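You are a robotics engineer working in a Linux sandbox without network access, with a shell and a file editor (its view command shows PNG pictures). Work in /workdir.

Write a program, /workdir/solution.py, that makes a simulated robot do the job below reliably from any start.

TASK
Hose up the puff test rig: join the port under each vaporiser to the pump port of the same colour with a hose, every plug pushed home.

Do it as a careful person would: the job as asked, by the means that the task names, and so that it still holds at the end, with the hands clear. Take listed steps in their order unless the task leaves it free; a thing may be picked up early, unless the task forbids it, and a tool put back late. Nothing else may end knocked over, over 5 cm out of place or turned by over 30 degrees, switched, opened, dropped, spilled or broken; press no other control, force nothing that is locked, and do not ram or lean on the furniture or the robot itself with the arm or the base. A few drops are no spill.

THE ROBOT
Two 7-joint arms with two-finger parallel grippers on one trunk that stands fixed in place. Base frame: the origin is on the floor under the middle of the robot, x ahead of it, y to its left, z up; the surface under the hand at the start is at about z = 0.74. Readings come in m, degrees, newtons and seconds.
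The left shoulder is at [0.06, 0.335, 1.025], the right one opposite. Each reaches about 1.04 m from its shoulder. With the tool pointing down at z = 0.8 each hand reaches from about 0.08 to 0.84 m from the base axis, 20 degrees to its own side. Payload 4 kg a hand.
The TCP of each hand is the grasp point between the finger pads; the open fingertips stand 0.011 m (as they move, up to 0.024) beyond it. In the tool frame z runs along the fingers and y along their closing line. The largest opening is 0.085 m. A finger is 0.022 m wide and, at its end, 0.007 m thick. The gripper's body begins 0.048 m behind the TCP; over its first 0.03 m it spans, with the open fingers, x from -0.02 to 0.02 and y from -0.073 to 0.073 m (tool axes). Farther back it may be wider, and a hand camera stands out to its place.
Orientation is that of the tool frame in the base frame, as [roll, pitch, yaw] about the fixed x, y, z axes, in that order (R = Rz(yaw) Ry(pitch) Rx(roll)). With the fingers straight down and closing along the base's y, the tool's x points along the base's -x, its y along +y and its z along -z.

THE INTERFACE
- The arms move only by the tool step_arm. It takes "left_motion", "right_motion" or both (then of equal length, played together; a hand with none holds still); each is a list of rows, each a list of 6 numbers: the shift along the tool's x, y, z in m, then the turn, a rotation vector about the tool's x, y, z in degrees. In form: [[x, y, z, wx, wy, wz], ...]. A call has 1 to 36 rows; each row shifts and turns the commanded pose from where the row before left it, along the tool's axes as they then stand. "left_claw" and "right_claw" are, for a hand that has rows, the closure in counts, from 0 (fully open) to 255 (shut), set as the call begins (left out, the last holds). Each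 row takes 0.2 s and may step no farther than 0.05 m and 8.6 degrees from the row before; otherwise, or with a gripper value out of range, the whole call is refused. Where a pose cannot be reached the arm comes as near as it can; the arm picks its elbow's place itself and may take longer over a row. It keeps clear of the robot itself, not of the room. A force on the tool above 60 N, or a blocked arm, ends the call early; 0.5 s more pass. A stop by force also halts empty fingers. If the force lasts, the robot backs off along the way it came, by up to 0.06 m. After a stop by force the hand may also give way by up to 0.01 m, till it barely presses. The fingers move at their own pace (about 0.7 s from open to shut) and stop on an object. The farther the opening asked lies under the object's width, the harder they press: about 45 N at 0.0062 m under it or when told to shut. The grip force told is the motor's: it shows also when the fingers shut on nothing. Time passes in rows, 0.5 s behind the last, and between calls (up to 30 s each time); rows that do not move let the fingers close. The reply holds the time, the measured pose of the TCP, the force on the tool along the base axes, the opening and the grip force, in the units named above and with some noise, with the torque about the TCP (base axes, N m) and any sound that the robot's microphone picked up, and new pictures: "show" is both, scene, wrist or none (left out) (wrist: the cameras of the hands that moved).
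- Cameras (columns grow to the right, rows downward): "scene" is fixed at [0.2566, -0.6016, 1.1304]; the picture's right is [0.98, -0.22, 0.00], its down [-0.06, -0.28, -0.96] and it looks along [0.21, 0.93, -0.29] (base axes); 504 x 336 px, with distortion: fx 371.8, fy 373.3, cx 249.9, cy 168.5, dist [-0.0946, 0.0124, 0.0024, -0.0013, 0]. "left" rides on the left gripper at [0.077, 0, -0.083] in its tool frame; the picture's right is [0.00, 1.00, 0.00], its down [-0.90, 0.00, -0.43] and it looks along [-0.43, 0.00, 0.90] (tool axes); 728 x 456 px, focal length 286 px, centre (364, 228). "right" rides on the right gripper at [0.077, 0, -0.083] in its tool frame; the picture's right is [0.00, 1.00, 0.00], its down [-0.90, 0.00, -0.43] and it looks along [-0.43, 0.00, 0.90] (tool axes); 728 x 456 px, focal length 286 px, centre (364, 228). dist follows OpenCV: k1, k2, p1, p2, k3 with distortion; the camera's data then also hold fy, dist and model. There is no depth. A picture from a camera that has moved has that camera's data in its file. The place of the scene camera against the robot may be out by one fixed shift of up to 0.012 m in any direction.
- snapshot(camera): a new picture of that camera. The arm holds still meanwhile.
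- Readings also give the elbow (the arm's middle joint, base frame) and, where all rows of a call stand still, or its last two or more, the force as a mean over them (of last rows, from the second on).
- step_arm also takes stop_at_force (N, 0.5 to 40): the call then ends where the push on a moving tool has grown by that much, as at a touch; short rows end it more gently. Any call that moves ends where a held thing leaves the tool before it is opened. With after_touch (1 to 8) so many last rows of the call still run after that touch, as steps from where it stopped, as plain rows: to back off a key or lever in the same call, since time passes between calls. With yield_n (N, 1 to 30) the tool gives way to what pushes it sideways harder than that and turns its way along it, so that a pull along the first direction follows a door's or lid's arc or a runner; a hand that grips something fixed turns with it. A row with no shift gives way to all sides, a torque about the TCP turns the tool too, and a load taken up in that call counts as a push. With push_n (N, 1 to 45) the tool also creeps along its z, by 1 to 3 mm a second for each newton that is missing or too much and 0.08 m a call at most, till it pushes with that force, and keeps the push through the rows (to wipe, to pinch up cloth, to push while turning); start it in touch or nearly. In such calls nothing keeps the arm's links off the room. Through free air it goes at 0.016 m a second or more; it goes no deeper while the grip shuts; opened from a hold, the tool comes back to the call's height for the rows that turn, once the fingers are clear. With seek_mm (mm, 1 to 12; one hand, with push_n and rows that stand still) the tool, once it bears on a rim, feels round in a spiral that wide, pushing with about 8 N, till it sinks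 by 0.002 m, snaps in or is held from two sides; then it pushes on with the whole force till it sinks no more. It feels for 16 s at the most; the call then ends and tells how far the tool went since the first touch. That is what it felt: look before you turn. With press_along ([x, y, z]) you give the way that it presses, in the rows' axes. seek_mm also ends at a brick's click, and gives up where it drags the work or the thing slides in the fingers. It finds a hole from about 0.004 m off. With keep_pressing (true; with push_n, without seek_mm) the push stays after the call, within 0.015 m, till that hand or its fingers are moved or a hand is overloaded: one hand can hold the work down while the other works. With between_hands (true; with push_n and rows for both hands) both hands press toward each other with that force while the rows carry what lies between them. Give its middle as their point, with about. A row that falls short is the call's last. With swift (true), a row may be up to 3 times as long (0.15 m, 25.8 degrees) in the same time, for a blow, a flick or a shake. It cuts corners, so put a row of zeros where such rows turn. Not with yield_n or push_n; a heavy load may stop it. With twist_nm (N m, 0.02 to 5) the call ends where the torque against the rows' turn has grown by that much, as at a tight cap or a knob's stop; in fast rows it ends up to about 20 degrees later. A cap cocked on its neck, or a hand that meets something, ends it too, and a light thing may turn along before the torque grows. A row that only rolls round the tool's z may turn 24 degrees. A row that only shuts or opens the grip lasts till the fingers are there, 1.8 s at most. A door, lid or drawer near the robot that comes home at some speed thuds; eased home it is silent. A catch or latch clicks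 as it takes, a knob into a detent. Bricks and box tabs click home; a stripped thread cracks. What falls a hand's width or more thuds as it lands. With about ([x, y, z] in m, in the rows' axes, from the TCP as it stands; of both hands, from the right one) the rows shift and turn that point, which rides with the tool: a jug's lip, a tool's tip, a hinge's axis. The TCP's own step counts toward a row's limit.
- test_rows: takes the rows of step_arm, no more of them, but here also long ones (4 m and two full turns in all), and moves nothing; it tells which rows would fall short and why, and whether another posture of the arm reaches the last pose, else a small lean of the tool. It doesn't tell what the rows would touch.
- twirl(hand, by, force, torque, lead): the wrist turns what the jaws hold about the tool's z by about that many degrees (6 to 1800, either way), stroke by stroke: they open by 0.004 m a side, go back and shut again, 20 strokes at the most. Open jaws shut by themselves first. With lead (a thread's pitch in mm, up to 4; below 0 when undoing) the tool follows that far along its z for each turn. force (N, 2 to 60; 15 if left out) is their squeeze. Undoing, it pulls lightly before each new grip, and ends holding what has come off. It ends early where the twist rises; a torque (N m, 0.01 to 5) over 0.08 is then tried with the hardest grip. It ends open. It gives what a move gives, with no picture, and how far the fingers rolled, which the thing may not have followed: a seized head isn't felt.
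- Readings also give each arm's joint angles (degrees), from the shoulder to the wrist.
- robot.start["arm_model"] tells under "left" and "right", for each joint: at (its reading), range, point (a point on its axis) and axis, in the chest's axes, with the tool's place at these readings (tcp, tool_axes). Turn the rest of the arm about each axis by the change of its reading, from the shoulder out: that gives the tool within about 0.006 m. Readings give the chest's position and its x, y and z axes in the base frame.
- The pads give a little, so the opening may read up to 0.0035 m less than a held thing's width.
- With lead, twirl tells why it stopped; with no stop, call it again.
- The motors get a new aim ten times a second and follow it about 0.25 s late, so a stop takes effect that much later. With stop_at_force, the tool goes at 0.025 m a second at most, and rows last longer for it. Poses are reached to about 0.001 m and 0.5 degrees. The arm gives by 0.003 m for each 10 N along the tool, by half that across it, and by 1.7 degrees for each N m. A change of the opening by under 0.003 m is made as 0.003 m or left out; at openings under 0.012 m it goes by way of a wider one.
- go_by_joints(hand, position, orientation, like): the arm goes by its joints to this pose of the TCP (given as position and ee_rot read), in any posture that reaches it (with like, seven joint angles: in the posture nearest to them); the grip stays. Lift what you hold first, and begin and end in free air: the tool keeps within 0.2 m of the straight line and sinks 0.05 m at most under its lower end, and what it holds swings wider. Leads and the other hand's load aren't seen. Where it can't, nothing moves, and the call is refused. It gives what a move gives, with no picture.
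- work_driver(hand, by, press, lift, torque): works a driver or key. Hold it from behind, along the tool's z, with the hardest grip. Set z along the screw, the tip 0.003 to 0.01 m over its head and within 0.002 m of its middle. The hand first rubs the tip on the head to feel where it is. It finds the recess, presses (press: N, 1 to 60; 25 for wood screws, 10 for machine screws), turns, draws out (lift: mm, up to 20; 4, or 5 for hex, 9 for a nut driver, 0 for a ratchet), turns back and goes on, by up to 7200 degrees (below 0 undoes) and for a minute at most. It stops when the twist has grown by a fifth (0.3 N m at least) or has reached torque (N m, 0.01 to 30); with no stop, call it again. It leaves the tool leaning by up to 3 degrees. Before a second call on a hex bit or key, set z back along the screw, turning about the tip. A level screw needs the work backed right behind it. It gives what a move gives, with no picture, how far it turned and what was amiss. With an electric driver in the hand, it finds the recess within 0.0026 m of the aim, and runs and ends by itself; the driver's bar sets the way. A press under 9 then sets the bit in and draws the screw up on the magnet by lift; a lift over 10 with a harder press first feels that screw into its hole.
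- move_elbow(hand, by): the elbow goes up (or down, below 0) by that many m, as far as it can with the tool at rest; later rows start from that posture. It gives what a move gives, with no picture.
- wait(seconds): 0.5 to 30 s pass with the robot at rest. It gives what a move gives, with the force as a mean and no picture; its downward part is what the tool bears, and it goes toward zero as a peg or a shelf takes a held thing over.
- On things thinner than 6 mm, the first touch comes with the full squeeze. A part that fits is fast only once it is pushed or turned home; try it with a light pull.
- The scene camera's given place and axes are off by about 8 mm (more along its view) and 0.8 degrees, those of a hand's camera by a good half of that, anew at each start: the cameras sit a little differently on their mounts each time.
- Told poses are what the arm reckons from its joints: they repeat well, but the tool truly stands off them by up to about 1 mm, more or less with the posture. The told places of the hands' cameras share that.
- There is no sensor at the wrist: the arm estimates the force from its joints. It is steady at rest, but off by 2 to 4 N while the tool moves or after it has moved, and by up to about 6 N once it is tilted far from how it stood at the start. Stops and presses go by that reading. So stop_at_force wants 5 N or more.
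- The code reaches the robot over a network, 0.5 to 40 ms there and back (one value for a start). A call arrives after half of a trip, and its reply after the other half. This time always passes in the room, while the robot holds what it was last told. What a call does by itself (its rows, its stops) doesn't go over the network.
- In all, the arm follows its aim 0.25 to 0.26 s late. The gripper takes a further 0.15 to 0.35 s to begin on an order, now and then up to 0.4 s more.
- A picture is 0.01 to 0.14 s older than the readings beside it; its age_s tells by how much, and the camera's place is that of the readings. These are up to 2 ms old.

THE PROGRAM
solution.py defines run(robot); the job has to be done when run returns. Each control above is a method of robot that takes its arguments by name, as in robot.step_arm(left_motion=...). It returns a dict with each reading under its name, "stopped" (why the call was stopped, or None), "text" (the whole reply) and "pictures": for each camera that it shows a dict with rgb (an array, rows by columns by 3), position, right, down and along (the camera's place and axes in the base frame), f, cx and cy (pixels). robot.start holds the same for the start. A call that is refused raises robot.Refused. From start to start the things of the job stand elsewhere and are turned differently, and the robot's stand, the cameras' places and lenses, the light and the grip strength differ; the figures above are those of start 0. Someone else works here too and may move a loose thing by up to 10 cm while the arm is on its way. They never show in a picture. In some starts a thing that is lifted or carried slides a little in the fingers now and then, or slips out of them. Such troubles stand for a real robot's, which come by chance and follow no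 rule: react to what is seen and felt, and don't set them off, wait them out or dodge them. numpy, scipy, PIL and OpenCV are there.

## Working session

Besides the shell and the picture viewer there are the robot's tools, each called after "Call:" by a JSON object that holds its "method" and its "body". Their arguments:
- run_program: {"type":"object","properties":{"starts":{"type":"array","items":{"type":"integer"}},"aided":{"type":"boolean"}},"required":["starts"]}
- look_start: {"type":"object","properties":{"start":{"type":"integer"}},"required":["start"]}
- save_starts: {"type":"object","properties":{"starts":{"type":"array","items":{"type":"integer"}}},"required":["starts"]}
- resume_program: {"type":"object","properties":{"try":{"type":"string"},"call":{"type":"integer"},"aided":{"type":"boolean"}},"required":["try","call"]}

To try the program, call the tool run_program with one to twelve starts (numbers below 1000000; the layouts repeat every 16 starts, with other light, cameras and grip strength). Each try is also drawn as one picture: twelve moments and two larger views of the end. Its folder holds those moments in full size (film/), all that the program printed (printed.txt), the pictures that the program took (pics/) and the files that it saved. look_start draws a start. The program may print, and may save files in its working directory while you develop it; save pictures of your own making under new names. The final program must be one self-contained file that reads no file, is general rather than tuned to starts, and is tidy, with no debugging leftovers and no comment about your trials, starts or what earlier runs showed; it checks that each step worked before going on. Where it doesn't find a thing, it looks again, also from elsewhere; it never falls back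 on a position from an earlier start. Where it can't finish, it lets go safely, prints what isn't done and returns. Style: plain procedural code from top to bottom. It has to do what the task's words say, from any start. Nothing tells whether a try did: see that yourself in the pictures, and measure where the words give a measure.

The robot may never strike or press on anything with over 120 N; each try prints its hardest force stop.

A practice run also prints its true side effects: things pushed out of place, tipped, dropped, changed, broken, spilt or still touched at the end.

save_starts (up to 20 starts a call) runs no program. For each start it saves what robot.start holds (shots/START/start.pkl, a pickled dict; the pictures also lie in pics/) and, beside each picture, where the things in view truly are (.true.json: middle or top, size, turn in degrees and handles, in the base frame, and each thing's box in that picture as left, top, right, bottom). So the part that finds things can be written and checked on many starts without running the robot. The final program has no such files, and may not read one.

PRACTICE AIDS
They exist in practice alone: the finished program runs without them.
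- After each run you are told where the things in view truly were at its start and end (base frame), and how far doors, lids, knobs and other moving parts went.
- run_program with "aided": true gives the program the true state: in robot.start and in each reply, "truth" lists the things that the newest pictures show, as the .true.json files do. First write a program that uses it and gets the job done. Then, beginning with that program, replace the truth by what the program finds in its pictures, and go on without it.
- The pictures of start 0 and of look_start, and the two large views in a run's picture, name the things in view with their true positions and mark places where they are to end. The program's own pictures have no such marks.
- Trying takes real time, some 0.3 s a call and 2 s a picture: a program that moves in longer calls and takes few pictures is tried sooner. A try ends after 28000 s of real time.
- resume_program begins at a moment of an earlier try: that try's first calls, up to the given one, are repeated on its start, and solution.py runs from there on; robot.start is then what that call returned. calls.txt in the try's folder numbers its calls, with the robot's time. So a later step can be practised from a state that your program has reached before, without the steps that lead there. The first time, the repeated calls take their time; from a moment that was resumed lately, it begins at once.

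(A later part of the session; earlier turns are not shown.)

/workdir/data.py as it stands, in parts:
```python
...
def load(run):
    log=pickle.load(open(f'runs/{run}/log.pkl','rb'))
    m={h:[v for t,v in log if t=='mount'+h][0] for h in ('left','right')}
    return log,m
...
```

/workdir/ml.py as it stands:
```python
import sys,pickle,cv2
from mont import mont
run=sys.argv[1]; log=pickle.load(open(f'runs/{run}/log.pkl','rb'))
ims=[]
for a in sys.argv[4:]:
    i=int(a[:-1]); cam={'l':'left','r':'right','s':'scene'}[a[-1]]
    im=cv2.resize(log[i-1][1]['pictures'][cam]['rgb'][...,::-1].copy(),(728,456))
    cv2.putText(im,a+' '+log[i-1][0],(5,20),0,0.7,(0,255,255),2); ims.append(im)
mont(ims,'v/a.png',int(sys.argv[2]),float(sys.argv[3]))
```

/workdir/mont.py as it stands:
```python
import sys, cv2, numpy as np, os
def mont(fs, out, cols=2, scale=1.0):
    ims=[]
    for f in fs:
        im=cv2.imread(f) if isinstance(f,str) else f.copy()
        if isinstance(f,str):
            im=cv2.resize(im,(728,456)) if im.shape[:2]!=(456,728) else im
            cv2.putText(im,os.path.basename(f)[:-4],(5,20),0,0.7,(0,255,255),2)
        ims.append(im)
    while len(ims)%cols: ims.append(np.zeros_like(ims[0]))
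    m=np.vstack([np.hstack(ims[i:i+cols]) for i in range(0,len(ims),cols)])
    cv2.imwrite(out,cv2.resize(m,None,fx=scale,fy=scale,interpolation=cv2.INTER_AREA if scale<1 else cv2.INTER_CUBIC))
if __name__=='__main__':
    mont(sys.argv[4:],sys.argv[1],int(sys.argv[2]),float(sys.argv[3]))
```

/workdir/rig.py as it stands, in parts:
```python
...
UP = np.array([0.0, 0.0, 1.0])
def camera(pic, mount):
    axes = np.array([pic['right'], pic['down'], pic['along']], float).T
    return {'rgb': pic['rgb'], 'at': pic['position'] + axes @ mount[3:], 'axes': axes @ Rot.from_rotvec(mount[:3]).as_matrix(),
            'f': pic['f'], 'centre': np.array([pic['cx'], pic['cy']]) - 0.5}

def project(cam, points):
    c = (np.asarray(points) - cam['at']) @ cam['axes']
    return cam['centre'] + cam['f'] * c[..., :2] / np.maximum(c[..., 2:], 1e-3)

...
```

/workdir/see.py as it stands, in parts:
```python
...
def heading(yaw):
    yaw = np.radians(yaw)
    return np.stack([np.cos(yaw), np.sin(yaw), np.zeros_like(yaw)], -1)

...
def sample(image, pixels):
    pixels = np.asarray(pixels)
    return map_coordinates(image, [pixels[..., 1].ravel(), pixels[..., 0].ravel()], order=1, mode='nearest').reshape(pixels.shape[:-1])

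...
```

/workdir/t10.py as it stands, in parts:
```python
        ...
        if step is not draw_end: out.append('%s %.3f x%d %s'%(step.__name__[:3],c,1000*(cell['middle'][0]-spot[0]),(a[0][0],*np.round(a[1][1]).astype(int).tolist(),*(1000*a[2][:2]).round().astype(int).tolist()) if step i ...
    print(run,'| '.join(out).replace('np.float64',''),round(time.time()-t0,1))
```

View /workdir/v/a.png

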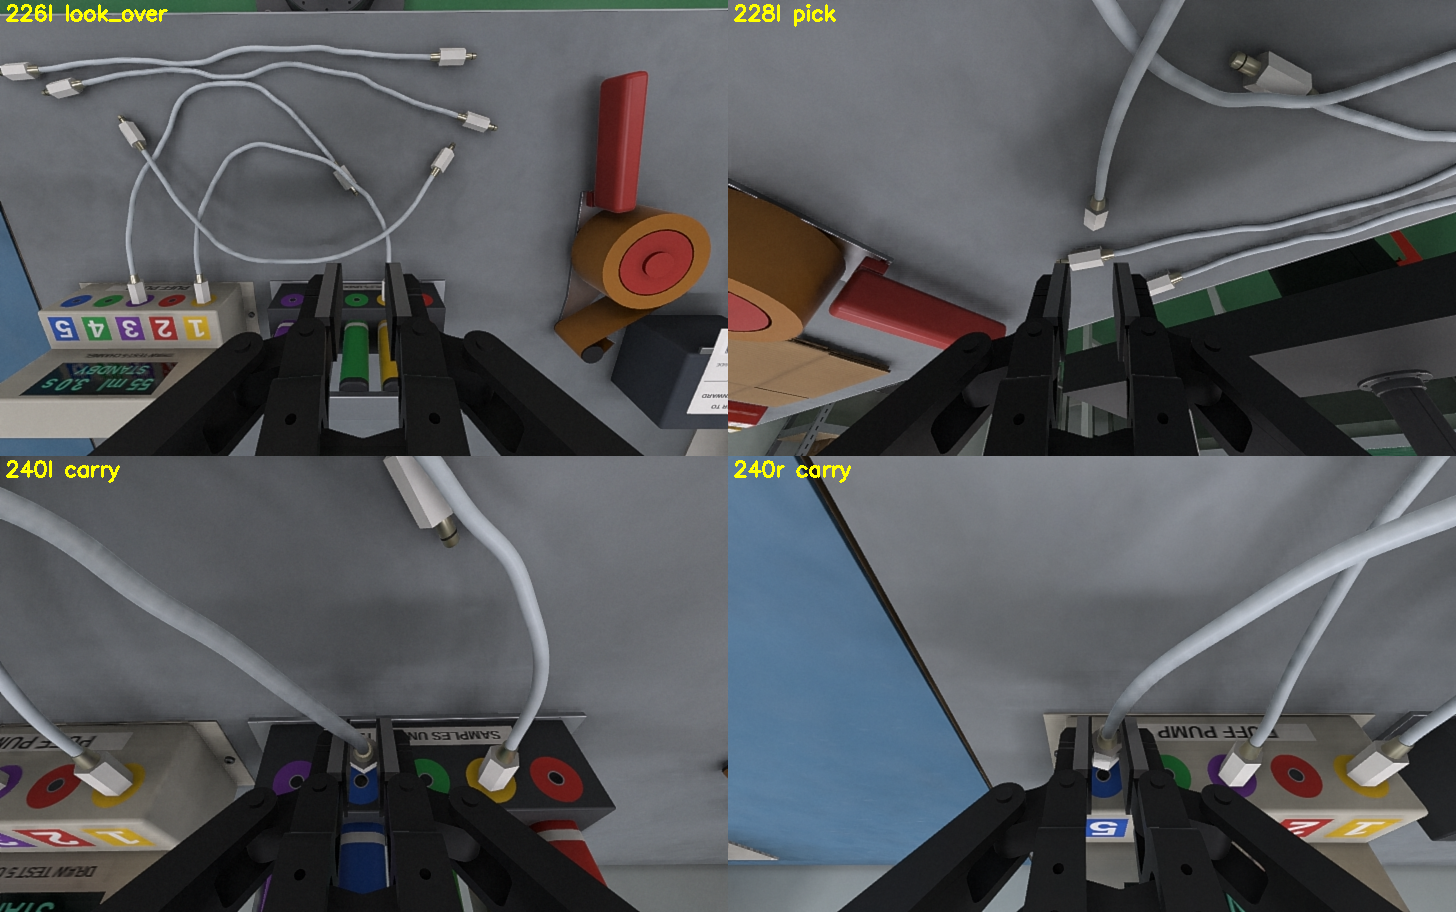

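```bash
cd /workdir && cat > t12.py <<'E'
import pickle,sys,glob
from job import *
S=pickle.load(open('v/pre.pkl','rb'))
def side_miss(cam, row, port, mount_y):
    across = np.arange(-0.013, 0.0131, 0.0002)
    spots = row['ports'][port] + np.outer(across, heading(row['yaw'] + 90)) + np.multiply.outer([0.0005, 0.0012, 0.002], UP)[:, None]
    hsv = cv2.cvtColor(cam['rgb'].astype(np.float32) / 255, cv2.COLOR_RGB2HSV)
    colour = sample(hsv[..., 1] * hsv[..., 2] * np.cos(np.radians(hsv[..., 0] - row['hues'][port])), project(cam, spots)).mean(0)
    edges = across[np.flatnonzero(np.diff(colour > 0.5 * np.percentile(colour, 85)))] + 0.0001
    return edges
# true port y
def things(r):
    T=r.get('truth') or []
    return T['things'] if isinstance(T,dict) else T
out=[]
for s in S:
    cam=camera(s['pic'],s['mount'])
    e=side_miss(cam,s['row'],s['port'],0)
    c=(cam['at']-s['p'])@heading(s['row']['yaw']+90)
    ty=s['row']['ports'][s['port'],1]
    st=s['start'].split()
    out.append((s['run'],s['hand'],len(e),(1000*e).round(1),1000*c,s['err'],st[4] if st else None, s['true']['centre'],s['row']['ports'][s['port']]))
import itertools
for k,g in itertools.groupby(sorted(out,key=lambda o:o[:2]),key=lambda o:o[:2]):
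    g=list(g)
    ok=[o for o in g if o[2]==4]
    print(k,'c %.1f'%g[0][4],'n',[o[2] for o in g],'mid',[round((o[3][0]+o[3][3])/2,1) for o in ok],'bore',[round((o[3][1]+o[3][2])/2,1) for o in ok],'w %.1f %.1f'%(np.mean([o[3][3]-o[3][0] for o in ok]),np.mean([o[3][2]-o[3][1] for o in ok])),'erry %.1f'%np.mean([o[5][1] for o in g]),'errz %.1f'%np.median([o[5][2] for o in g]),'z %.1f'%np.median([1000*(o[7][2]-0.785) for o in g]),'portz %.1f'%(1000*(g[0][8][2]-.785)),'d',[o[6] for o in g])
E
python3 t12.py | sed 's/np.float64//g; s/[()]//g'
```

```text
'014_start0', 'left' c 1.0 n [4, 4, 4, 4, 4] mid [-0.4, -0.6, 0.0, 0.8, -0.1] bore [-0.5, -0.3, -0.4, -0.1, -0.2] w 17.4 7.9 erry 0.3 errz 0.3 z 0.0 portz -0.9 d ['8.2', '8.5', '7.1', '9.3', '7.7']
'014_start0', 'right' c -2.8 n [4, 4, 4, 4, 4] mid [1.2, 0.3, 2.1, 0.8, -0.8] bore [0.0, 0.0, 0.1, 0.0, 0.0] w 16.9 7.7 erry 0.2 errz 0.2 z 1.0 portz 0.3 d ['5.3', '6.2', '5.4', '7.4', '6.0']
'014_start12', 'left' c 1.0 n [4, 4, 4, 4, 4] mid [-1.1, -0.8, -0.7, -1.3, 0.3] bore [-0.3, 0.0, -0.1, -0.1, 0.2] w 17.2 7.8 erry 0.8 errz -1.2 z -1.0 portz 0.3 d ['7.8', '5.8', '7.8', '7.8', '5.6']
'014_start12', 'right' c 1.4 n [4, 4, 4, 4, 4] mid [-1.6, -1.1, -1.0, -2.1, -0.7] bore [0.2, 0.9, 0.0, 0.3, 0.6] w 16.4 7.6 erry -0.2 errz -0.1 z 1.0 portz 0.9 d ['7.8', '7.7', '8.3', '8.0', '1.5']
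'014_start13', 'left' c -4.1 n [4, 4, 4, 4, 4] mid [0.6, 1.4, 1.7, 1.1, 1.0] bore [1.5, 0.1, 0.9, 0.5, -0.1] w 17.3 8.2 erry -0.0 errz 0.0 z 0.0 portz -0.5 d ['7.0', '7.9', '8.7', '8.0', '6.6']
'014_start13', 'right' c 0.2 n [4, 4, 4, 4, 4] mid [-0.6, 0.3, -0.1, -0.4, -0.2] bore [-0.3, -0.1, 0.1, 0.0, -0.3] w 17.2 7.9 erry -0.0 errz -0.4 z 0.0 portz 0.8 d ['6.2', '5.4', '5.5', '6.5', '6.6']
'014_start15', 'left' c -1.7 n [4, 4, 4, 4, 4] mid [0.9, 0.3, 0.5, 1.5, 0.1] bore [0.7, 0.2, 0.4, 0.2, 0.1] w 17.3 7.9 erry 0.3 errz -0.4 z -1.0 portz -1.0 d ['3.7', '6.1', '5.5', '6.0', '1.8']
'014_start15', 'right' c -4.6 n [4, 4, 4, 4, 4] mid [-0.6, 0.6, 0.6, 0.3, -1.0] bore [0.0, 0.1, 0.1, 0.2, 0.0] w 17.2 7.7 erry -0.2 errz -0.3 z 0.0 portz 0.7 d ['6.4', '7.2', '8.4', '7.0', '8.5']
'015_start1', 'left' c 6.8 n [4, 4, 4, 4, 4] mid [-2.5, -2.0, -2.6, -3.1, -2.3] bore [0.1, 0.6, 0.0, 0.3, 0.3] w 16.9 7.8 erry 0.1 errz -0.6 z 0.0 portz -0.1 d ['5.5', '4.9', '6.6', '7.3', '7.1']
'015_start1', 'right' c -0.9 n [4, 4, 4, 4, 4] mid [-0.6, -0.4, 0.1, -0.5, -0.8] bore [0.0, -0.2, 0.4, 0.1, -0.1] w 17.2 8.1 erry -0.4 errz -0.2 z 0.0 portz 0.7 d ['6.5', '6.7', '7.0', '8.5', '7.2']
'015_start14', 'left' c -3.2 n [4, 4, 4, 4] mid [-0.8, -0.2, -0.9, 0.2] bore [-0.3, -0.1, -0.5, -0.3] w 17.4 7.5 erry 0.3 errz -0.0 z -1.0 portz -1.0 d ['6.4', '-0.5', '6.4', '5.6']
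'015_start14', 'right' c -2.7 n [4, 4, 4, 4] mid [-0.6, -1.1, -1.3, -1.9] bore [0.7, 1.1, 0.0, 0.3] w 17.1 7.8 erry -0.7 errz -1.0 z -1.0 portz 0.9 d ['7.3', '8.9', '9.4', '8.3']
'015_start2', 'left' c 3.7 n [4, 4, 4, 4] mid [-1.7, -1.5, -2.4, -2.7] bore [0.1, 0.0, 0.1, -0.2] w 17.4 8.1 erry 0.0 errz -0.2 z -1.0 portz -1.0 d ['7.3', '6.7', '3.5', '3.9']
'015_start2', 'right' c -2.6 n [4, 4, 4, 4] mid [-0.1, 0.1, 1.0, 0.4] bore [0.4, 1.2, -0.2, 0.2] w 17.3 7.2 erry 0.5 errz -0.6 z 0.0 portz 0.8 d ['8.5', '8.4', '7.5', '8.1']
'015_start3', 'left' c 1.7 n [4, 4, 4, 4, 4, 4, 4] mid [0.3, 1.0, -0.2, 0.5, -0.3, -0.4, 0.8] bore [-2.1, -0.5, -1.8, -1.6, -1.7, -1.0, 0.3] w 16.9 7.6 erry 1.5 errz -0.9 z -2.0 portz -1.6 d ['4.2', '1.7', '2.6', '2.3', '0.4', '1.6', '0.7']
'015_start3', 'right' c -6.3 n [4, 4, 4, 4, 4, 4, 4] mid [1.5, 1.4, 0.5, 0.8, 1.2, 1.7, 1.0] bore [0.1, 0.7, -0.2, -0.2, -0.1, 0.0, 0.2] w 16.9 7.5 erry -1.4 errz -0.7 z 0.0 portz 0.8 d ['6.8', '7.6', None, None, '2.8', '6.3', '6.8']
'015_start4', 'left' c 4.4 n [4, 4, 4, 4, 4, 4] mid [-2.0, -1.3, -2.7, -1.0, -1.9, -1.6] bore [0.9, 0.2, 1.0, 0.4, 0.6, -0.1] w 17.3 8.3 erry -0.2 errz -1.1 z -1.0 portz 0.3 d ['7.6', '7.2', '6.6', '2.1', '8.5', '6.7']
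'015_start4', 'right' c 3.4 n [4, 4, 4, 4, 4, 4] mid [-1.8, -1.3, -0.6, -1.6, -1.9, -0.8] bore [0.4, 0.3, 0.0, 0.2, 0.0, 0.2] w 17.3 8.0 erry -0.5 errz -0.4 z 0.0 portz 0.6 d ['7.7', '7.1', '7.8', None, '7.9', '8.1']
'015_start5', 'left' c -1.5 n [4, 4, 4, 4] mid [0.0, 0.4, -0.1, 0.9] bore [1.6, 0.5, 1.2, 0.8] w 17.6 8.1 erry -1.0 errz -0.6 z 0.0 portz 0.3 d ['6.7', '6.9', '7.7', '5.1']
'015_start5', 'right' c -4.7 n [4, 4, 4, 4] mid [-0.8, 0.7, 0.4, 0.8] bore [-0.1, 0.3, 0.0, -0.1] w 17.5 7.5 erry 0.2 errz -0.3 z 0.0 portz 0.5 d ['6.6', '7.4', '7.2', '7.2']
```

```bash
cd /workdir && cat >> t12.py <<'E'
print()
A=[]
fin={}
for s,o in zip(S,out):
    if s['run'] not in fin:
        log=pickle.load(open('runs/%s/log.pkl'%s['run'],'rb'))
        ys=[t['centre'][1] for tag,r in log if tag=='look_over' for t in things(r) if t['name']=='hose plug' and abs(t['centre'][2]-0.785)<0.002]
        cell=[r for t,r in log if t=='cell'][0]
        P=np.r_[cell['rows']['right']['ports'][:,1],cell['rows']['left']['ports'][:,1]]
        nom=np.r_[np.arange(-2,3)*0.036,0.244+np.arange(-2,3)*0.036]
        off=np.mean([y-nom[np.abs(P-y).argmin()] for y in set(ys)])
        fin[s['run']]=(off+nom,log)
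    P,log=fin[s['run']]
    ty=P[s['port']+(5 if s['hand']=='left' else 0)]
    e=o[3]
    # grip pose
    n=s['n']-1
    while log[n][0]!='pick': n-=1
    zg=log[n][1][s['hand']+'_position'][2]; zt=log[n-2][1][s['hand']+'_position'][2]
    A.append([1000*(s['true']['centre'][1]-ty),(e[0]+e[3])/2,(e[1]+e[2])/2,o[4],1000*(np.mean(s['true']['foot_top_z'])/2+s['true']['centre'][2]/2-0.785),1000*(s['p'][2]-zg-0.0385),1000*(s['p'][2]-zt-0.0385),abs(s['true']['tilt']-90),s['hand']=='left',1000*(s['row']['ports'][0,2]-.785), 1000*(s['row']['ports'][s['port'],1]-ty)])
A=np.array(A); A=A[A[:,7]<5]
print('true y err rms',A[:,0].std(),A[:,0].mean(),np.abs(A[:,0]).max())
X=np.c_[A[:,1:4],np.ones(len(A))]; k=np.linalg.lstsq(X,A[:,0],rcond=None)[0]; print(k,(A[:,0]-X@k).std())
for par in (0.15,0.22,0.3): r=A[:,0]-(A[:,1]-A[:,2]+par*A[:,3]); print(par,r.mean(),r.std(),np.abs(r).max())
for h in (0,1):
    B=A[A[:,8]==h]; print('hand',h,'z err',B[:,4].mean().round(2),B[:,4].std().round(2),'by lift',(B[:,4]-B[:,5]).mean().round(2),(B[:,4]-B[:,5]).std().round(2),'by touch',(B[:,4]-B[:,6]).mean().round(2),(B[:,4]-B[:,6]).std().round(2),'nominal',(B[:,4]-B[:,9]).mean().round(2),(B[:,4]-B[:,9]).std().round(2))
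E
python3 t12.py | tail -8; grep -h "^survey " runs/01[45]*/dbg.txt
```

```text
true y err rms 1.0409267261763901 -0.17817348745184125 3.777777777777776
[ 0.84658688 -1.12050673  0.20015631  0.3402037 ] 0.3710320069137287
0.15 0.35298493522078034 0.5015287288615452 1.8207341416549103
0.22 0.3906183159731583 0.3976142103764408 1.5620767410938619
0.3 0.4336278939758762 0.44424703300145246 1.415917546245169
hand 0 z err 0.2 0.64 by lift 0.04 0.28 by touch -0.15 0.36 nominal -0.49 0.71
hand 1 z err -0.84 0.75 by lift 0.0 0.34 by touch -0.9 0.53 nominal -0.3 0.72
survey left 27 0.23 [ 0.5879  0.2926  0.7841 -0.0043  0.0359]
survey right 27 0.17 [ 0.5894  0.0481  0.7853 -0.0014  0.036 ]
survey left 28 0.15 [ 0.589   0.0915  0.7853 -0.0032  0.0359]
survey right 26 0.12 [ 0.5888 -0.1529  0.7859 -0.001   0.0357]
survey left 27 0.22 [ 0.6386  0.1418  0.7845 -0.004   0.0364]
survey right 27 0.14 [ 6.399e-01 -1.015e-01  7.858e-01  2.000e-04  3.620e-02]
survey left 26 0.14 [0.6393 0.1417 0.784  0.0023 0.0361]
survey right 27 0.14 [ 6.390e-01 -1.025e-01  7.857e-01 -2.000e-04  3.600e-02]
survey left 27 0.13 [0.6391 0.1913 0.7849 0.0026 0.0359]
survey right 27 0.15 [ 0.6393 -0.0521  0.7857  0.0009  0.0362]
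survey left 28 0.18 [ 0.6395  0.0918  0.784  -0.0083  0.0358]
survey right 27 0.36 [ 0.639  -0.1524  0.7859  0.0059  0.0357]
survey left 27 0.16 [ 0.6383  0.1912  0.784  -0.0064  0.036 ]
survey right 26 0.15 [ 0.6379 -0.0528  0.7858  0.0046  0.0356]
survey left 26 0.47 [ 0.6383  0.0922  0.7834 -0.016   0.0354]
survey right 28 0.17 [ 0.6385 -0.1507  0.7858 -0.0042  0.0358]
survey left 27 0.24 [ 0.6388  0.1913  0.7853 -0.0035  0.0363]
survey right 27 0.1 [ 0.6379 -0.0519  0.7856 -0.0021  0.0359]
survey left 26 0.37 [6.399e-01 2.425e-01 7.853e-01 7.000e-04 3.640e-02]
survey right 27 0.18 [ 6.386e-01 -2.600e-03  7.855e-01  3.000e-04  3.590e-02]
```

```bash
cd /workdir && ls runs/015_start5/film; python3 - <<'E'
import cv2,glob
from mont import mont
fs=sorted(glob.glob('/workdir/runs/015_start5/film/*'))
a=cv2.imread(fs[1]); print(a.shape)
import pickle
log=pickle.load(open('/workdir/runs/015_start5/log.pkl','rb'))
ims=[cv2.resize(a,(728,456))]+[log[i][1]['pictures'][h]['rgb'][...,::-1].copy() for i,h in((10,'left'),(4,'right'),(7,'right'))]
mont(ims,'/workdir/v/a.png',2,1.0)
E
```

```text
00_0s.png
01_30s.png
02_55s.png
03_82s.png
04_112s.png
05_143s.png
06_181s.png
07_224s.png
08_282s.png
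09_351s.png
10_436s.png
11_521s.png
(400, 640, 3)
```

View /workdir/v/a.png

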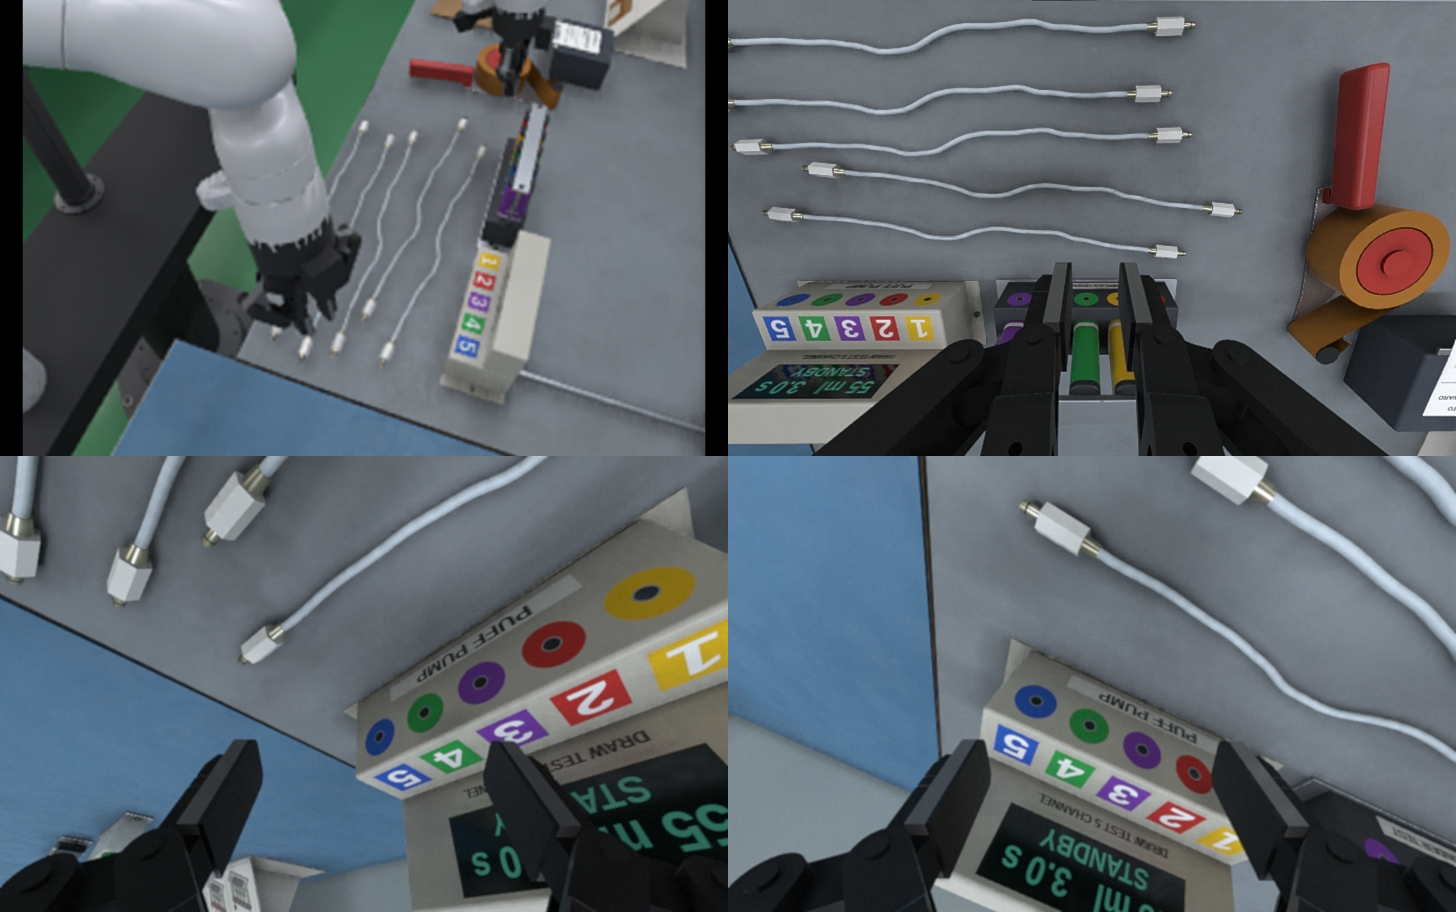

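```bash
cd /workdir && awk '$1>=264 && $1<=274 && $1+0==$1' runs/015_start3/dbg.txt | cut -c1-130; python3 - <<'E'
import pickle,cv2
from job import *
from mont import mont
log=pickle.load(open('/workdir/runs/015_start5/log.pkl','rb'))
cell=[r for t,r in log if t=='cell'][0]
ims=[]
for i in (2,3,4,6):
    cam=camera(log[i][1]['pictures']['left'],cell['mount']['left']); im=cam['rgb'][...,::-1].copy()
    for c,ax,lo,hi in cell['boxes'][:3]:
        P=c+np.where(np.indices((2,2,2)).reshape(3,8).T,hi,lo)@ax.T
        for a in range(8):
            for b in range(a):
                if bin(a^b).count('1')==1:
                    Q=np.linspace(P[a],P[b],60); Q=Q[((Q-cam['at'])@cam['axes'])[:,2]>0.02]
                    for u in project(cam,Q): cv2.circle(im,(int(u[0]),int(u[1])),1,(0,255,255),-1)
    ims.append(im)
mont(ims,'v/a.png',2,1.0)
E
```

```text
264 shove_home l 0.5898 0.0578 0.7978 | 179.8 2.0 179.2 F 0.36 0.24 1.42 w 0.0216 t 570.7 
265 shove_home l 0.5898 0.0578 0.7978 | 179.8 2.0 179.2 F 0.28 0.19 1.45 w 0.0097 t 572.6 
266 shove_home l 0.6033 0.0577 0.7979 | 179.9 2.2 179.2 F 0.1 0.0 0.6 w 0.0097 t 574.6 row 7 (left hand): the force on the too
267 press l 0.6241 0.0558 0.7987 | -179.1 10.8 179.9 F -19.95 2.06 -0.49 w 0.0088 t 579.9 
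268 press l 0.6238 0.0549 0.801 | -178.8 10.6 -179.9 F -23.82 1.94 2.04 w 0.0084 t 584.6 
269 press l 0.6255 0.0534 0.8046 | -179.0 7.4 179.8 F -27.74 0.05 4.58 w 0.0092 t 589.3 
270 press l 0.626 0.0529 0.8068 | -179.1 5.8 -180.0 F -31.59 1.02 4.32 w 0.0097 t 594.0 
271 press l 0.6284 0.0502 0.8093 | -178.8 0.2 179.9 F -37.62 0.12 5.09 w 0.0084 t 598.7 
272 press l 0.6284 0.0528 0.812 | -178.9 -0.5 180.0 F -40.65 -1.81 -1.35 w 0.008 t 603.9 row 21 (left hand): the arm was blocked
273 press l 0.6284 0.0527 0.8116 | -178.9 -0.3 -180.0 F -1.74 0.07 1.61 w 0.0084 t 605.5 
274 shove_home l 0.6285 0.0545 0.8105 | -179.1 -0.4 -180.0 F -2.53 2.31 0.93 w 0.022 t 607.4 
```

View /workdir/v/a.png

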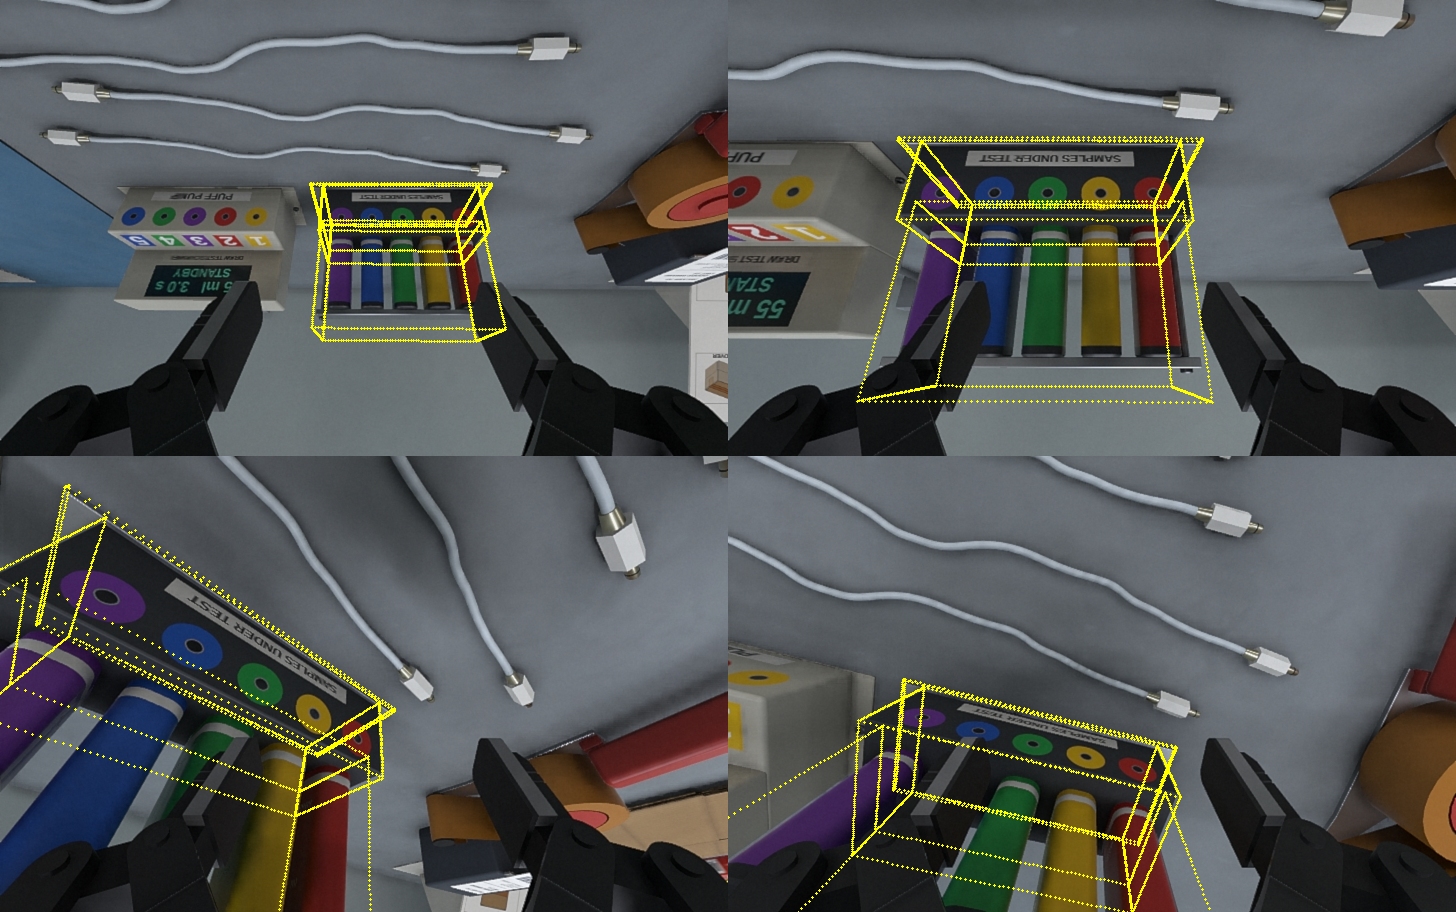

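```bash
cd /workdir && python3 ml.py 015_start3 2 1.0 432l 439l 439r 441l
```

```text
(no output)
```

View /workdir/v/a.png

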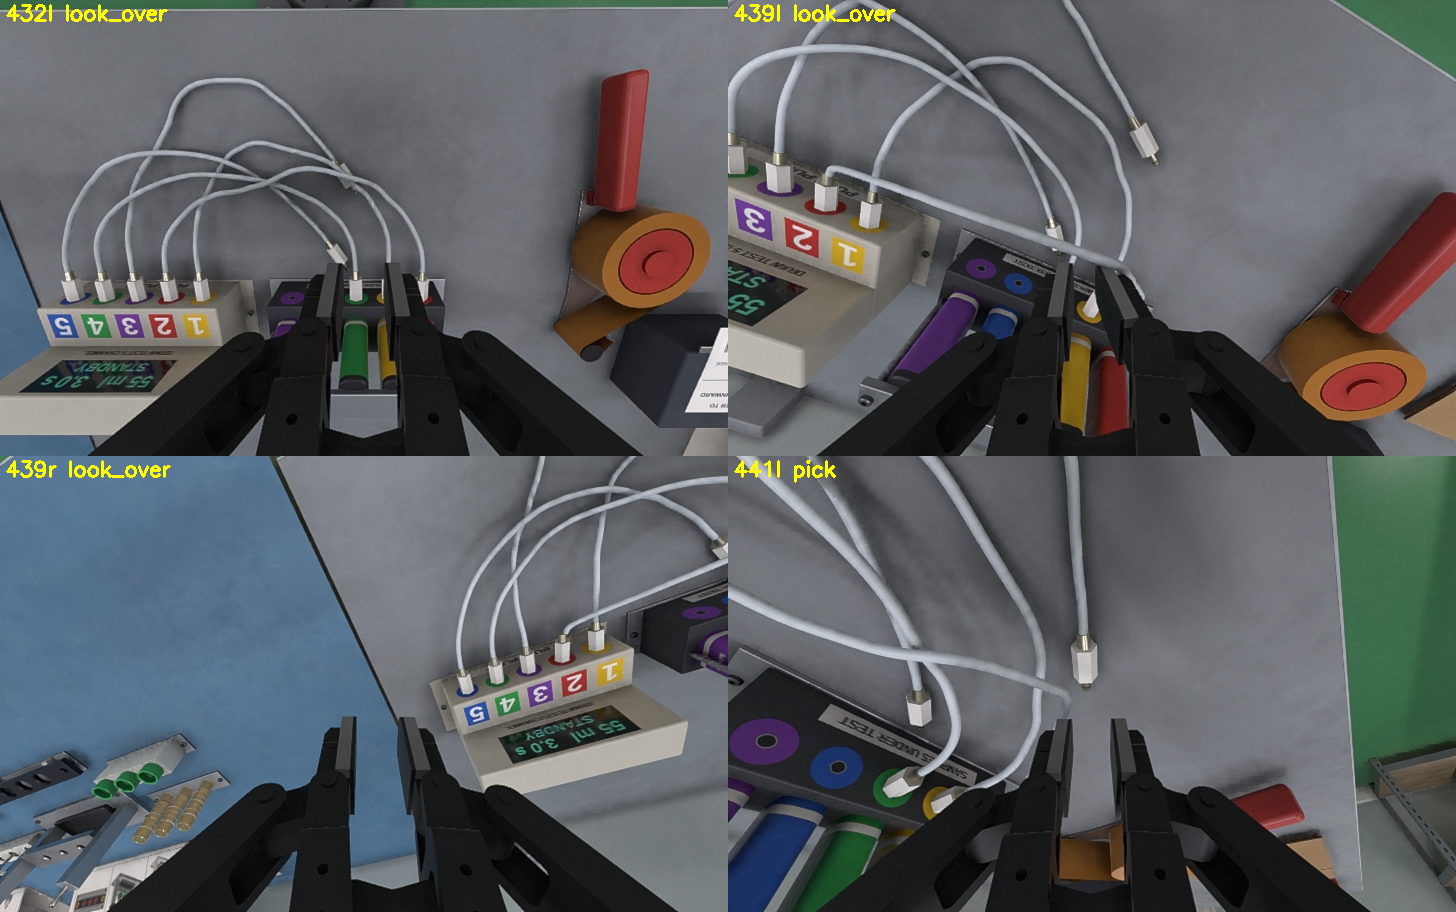

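```bash
cd /workdir && ls shots | tr '\n' ' '; cat data.py | head -30; python3 - <<'E'
import json,glob,numpy as np
for s in range(16):
    P=set(); G=None
    for f in glob.glob(f'/workdir/shots/{s}/**/*.true.json',recursive=True):
        T=json.load(open(f)); T=T['things'] if isinstance(T,dict) else T
        for t in T:
            c=t.get('centre') or t.get('middle')
            if t['name']=='hose plug': P.add(tuple(c[:2]))
            if 'tape' in t['name']: G=c
    if G is None: print(s,'no gun',sorted(P)[-3:]); continue
    face=G[0]+0.081; mid=G[1]-0.297-0.122
    Q=np.array(sorted(P))-[face,mid]
    print(s,len(P),'face %.3f mid %.3f'%(face,mid),'near',(1000*Q[-3:]).round().astype(int).tolist(),'front %.0f'%(1000*Q[0,0]),'y %.0f %.0f'%(1000*Q[:,1].min(),1000*Q[:,1].max()))
E
```

```text
0 1 10 11 12 13 14 15 2 3 4 5 6 7 8 9 from rig import *
import glob
def load(run):
    log=pickle.load(open(f'runs/{run}/log.pkl','rb'))
    m={h:[v for t,v in log if t=='mount'+h][0] for h in ('left','right')}
    return log,m
RUNS=['006_start%d'%s for s in (0,4,7,9,11,12,13,15)]
def rows_of(m):
    return [{'ports':row_ports(m[h][6:]),'yaw':np.degrees(m[h][9])} for h in m]
def truth_plugs(r):
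    T=r['truth']; T=T['things'] if isinstance(T,dict) else T
    out=[]
    for i,t in enumerate(T):
        if t['name']=='hose plug':
            c=np.array(t['centre']); best=None
            for h in T:
                if h['name']=='silicone hose':
                    for k in h['corners']:
                        d=np.linalg.norm(c-k)
                        if best is None or d<best[0]: best=(d,np.array(k),id(h))
            v=c-best[1]; v/=np.linalg.norm(v)
            out.append({'at':c-0.0015*v,'yaw':np.degrees(np.arctan2(v[1],v[0])),'hose':best[2]})
    return out
0 10 face 0.589 mid 0.170 near [[-78, 286], [-58, 181], [-24, -253]] front -244 y -253 286
1 no gun [(0.587, 0.267), (0.592, -0.167), (0.627, 0.34)]
2 10 face 0.639 mid 0.070 near [[-79, 272], [-76, -160], [-19, -236]] front -259 y -247 272
3 10 face 0.639 mid -0.030 near [[-80, -241], [-43, 256], [-37, -179]] front -263 y -241 256
4 no gun [(0.559, 0.363), (0.588, 0.26), (0.602, -0.175)]
5 10 face 0.639 mid 0.120 near [[-90, 275], [-85, -216], [-39, 217]] front -267 y -249 275
6 10 face 0.639 mid 0.070 near [[-91, -252], [-55, 265], [-50, -170]] front -261 y -252 265
7 10 face 0.639 mid 0.070 near [[-97, 204], [-62, -230], [-36, -157]] front -258 y -247 283
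8 no gun [(0.575, -0.084), (0.598, 0.369), (0.608, -0.066)]
9 no gun [(0.518, 0.306), (0.577, -0.114), (0.592, 0.321)]
10 no gun [(0.546, 0.246), (0.596, 0.232), (0.599, -0.203)]
11 no gun [(0.54, -0.161), (0.578, -0.092), (0.59, 0.27)]
12 10 face 0.589 mid -0.030 near [[-78, 182], [-64, 291], [-44, -252]] front -237 y -256 291
13 10 face 0.639 mid 0.020 near [[-64, -171], [-42, 254], [-16, 179]] front -251 y -230 275
14 10 face 0.639 mid -0.030 near [[-63, 286], [-43, -149], [-35, 170]] front -247 y -246 286
15 no gun [(0.502, -0.156), (0.576, -0.127), (0.638, 0.303)]
```

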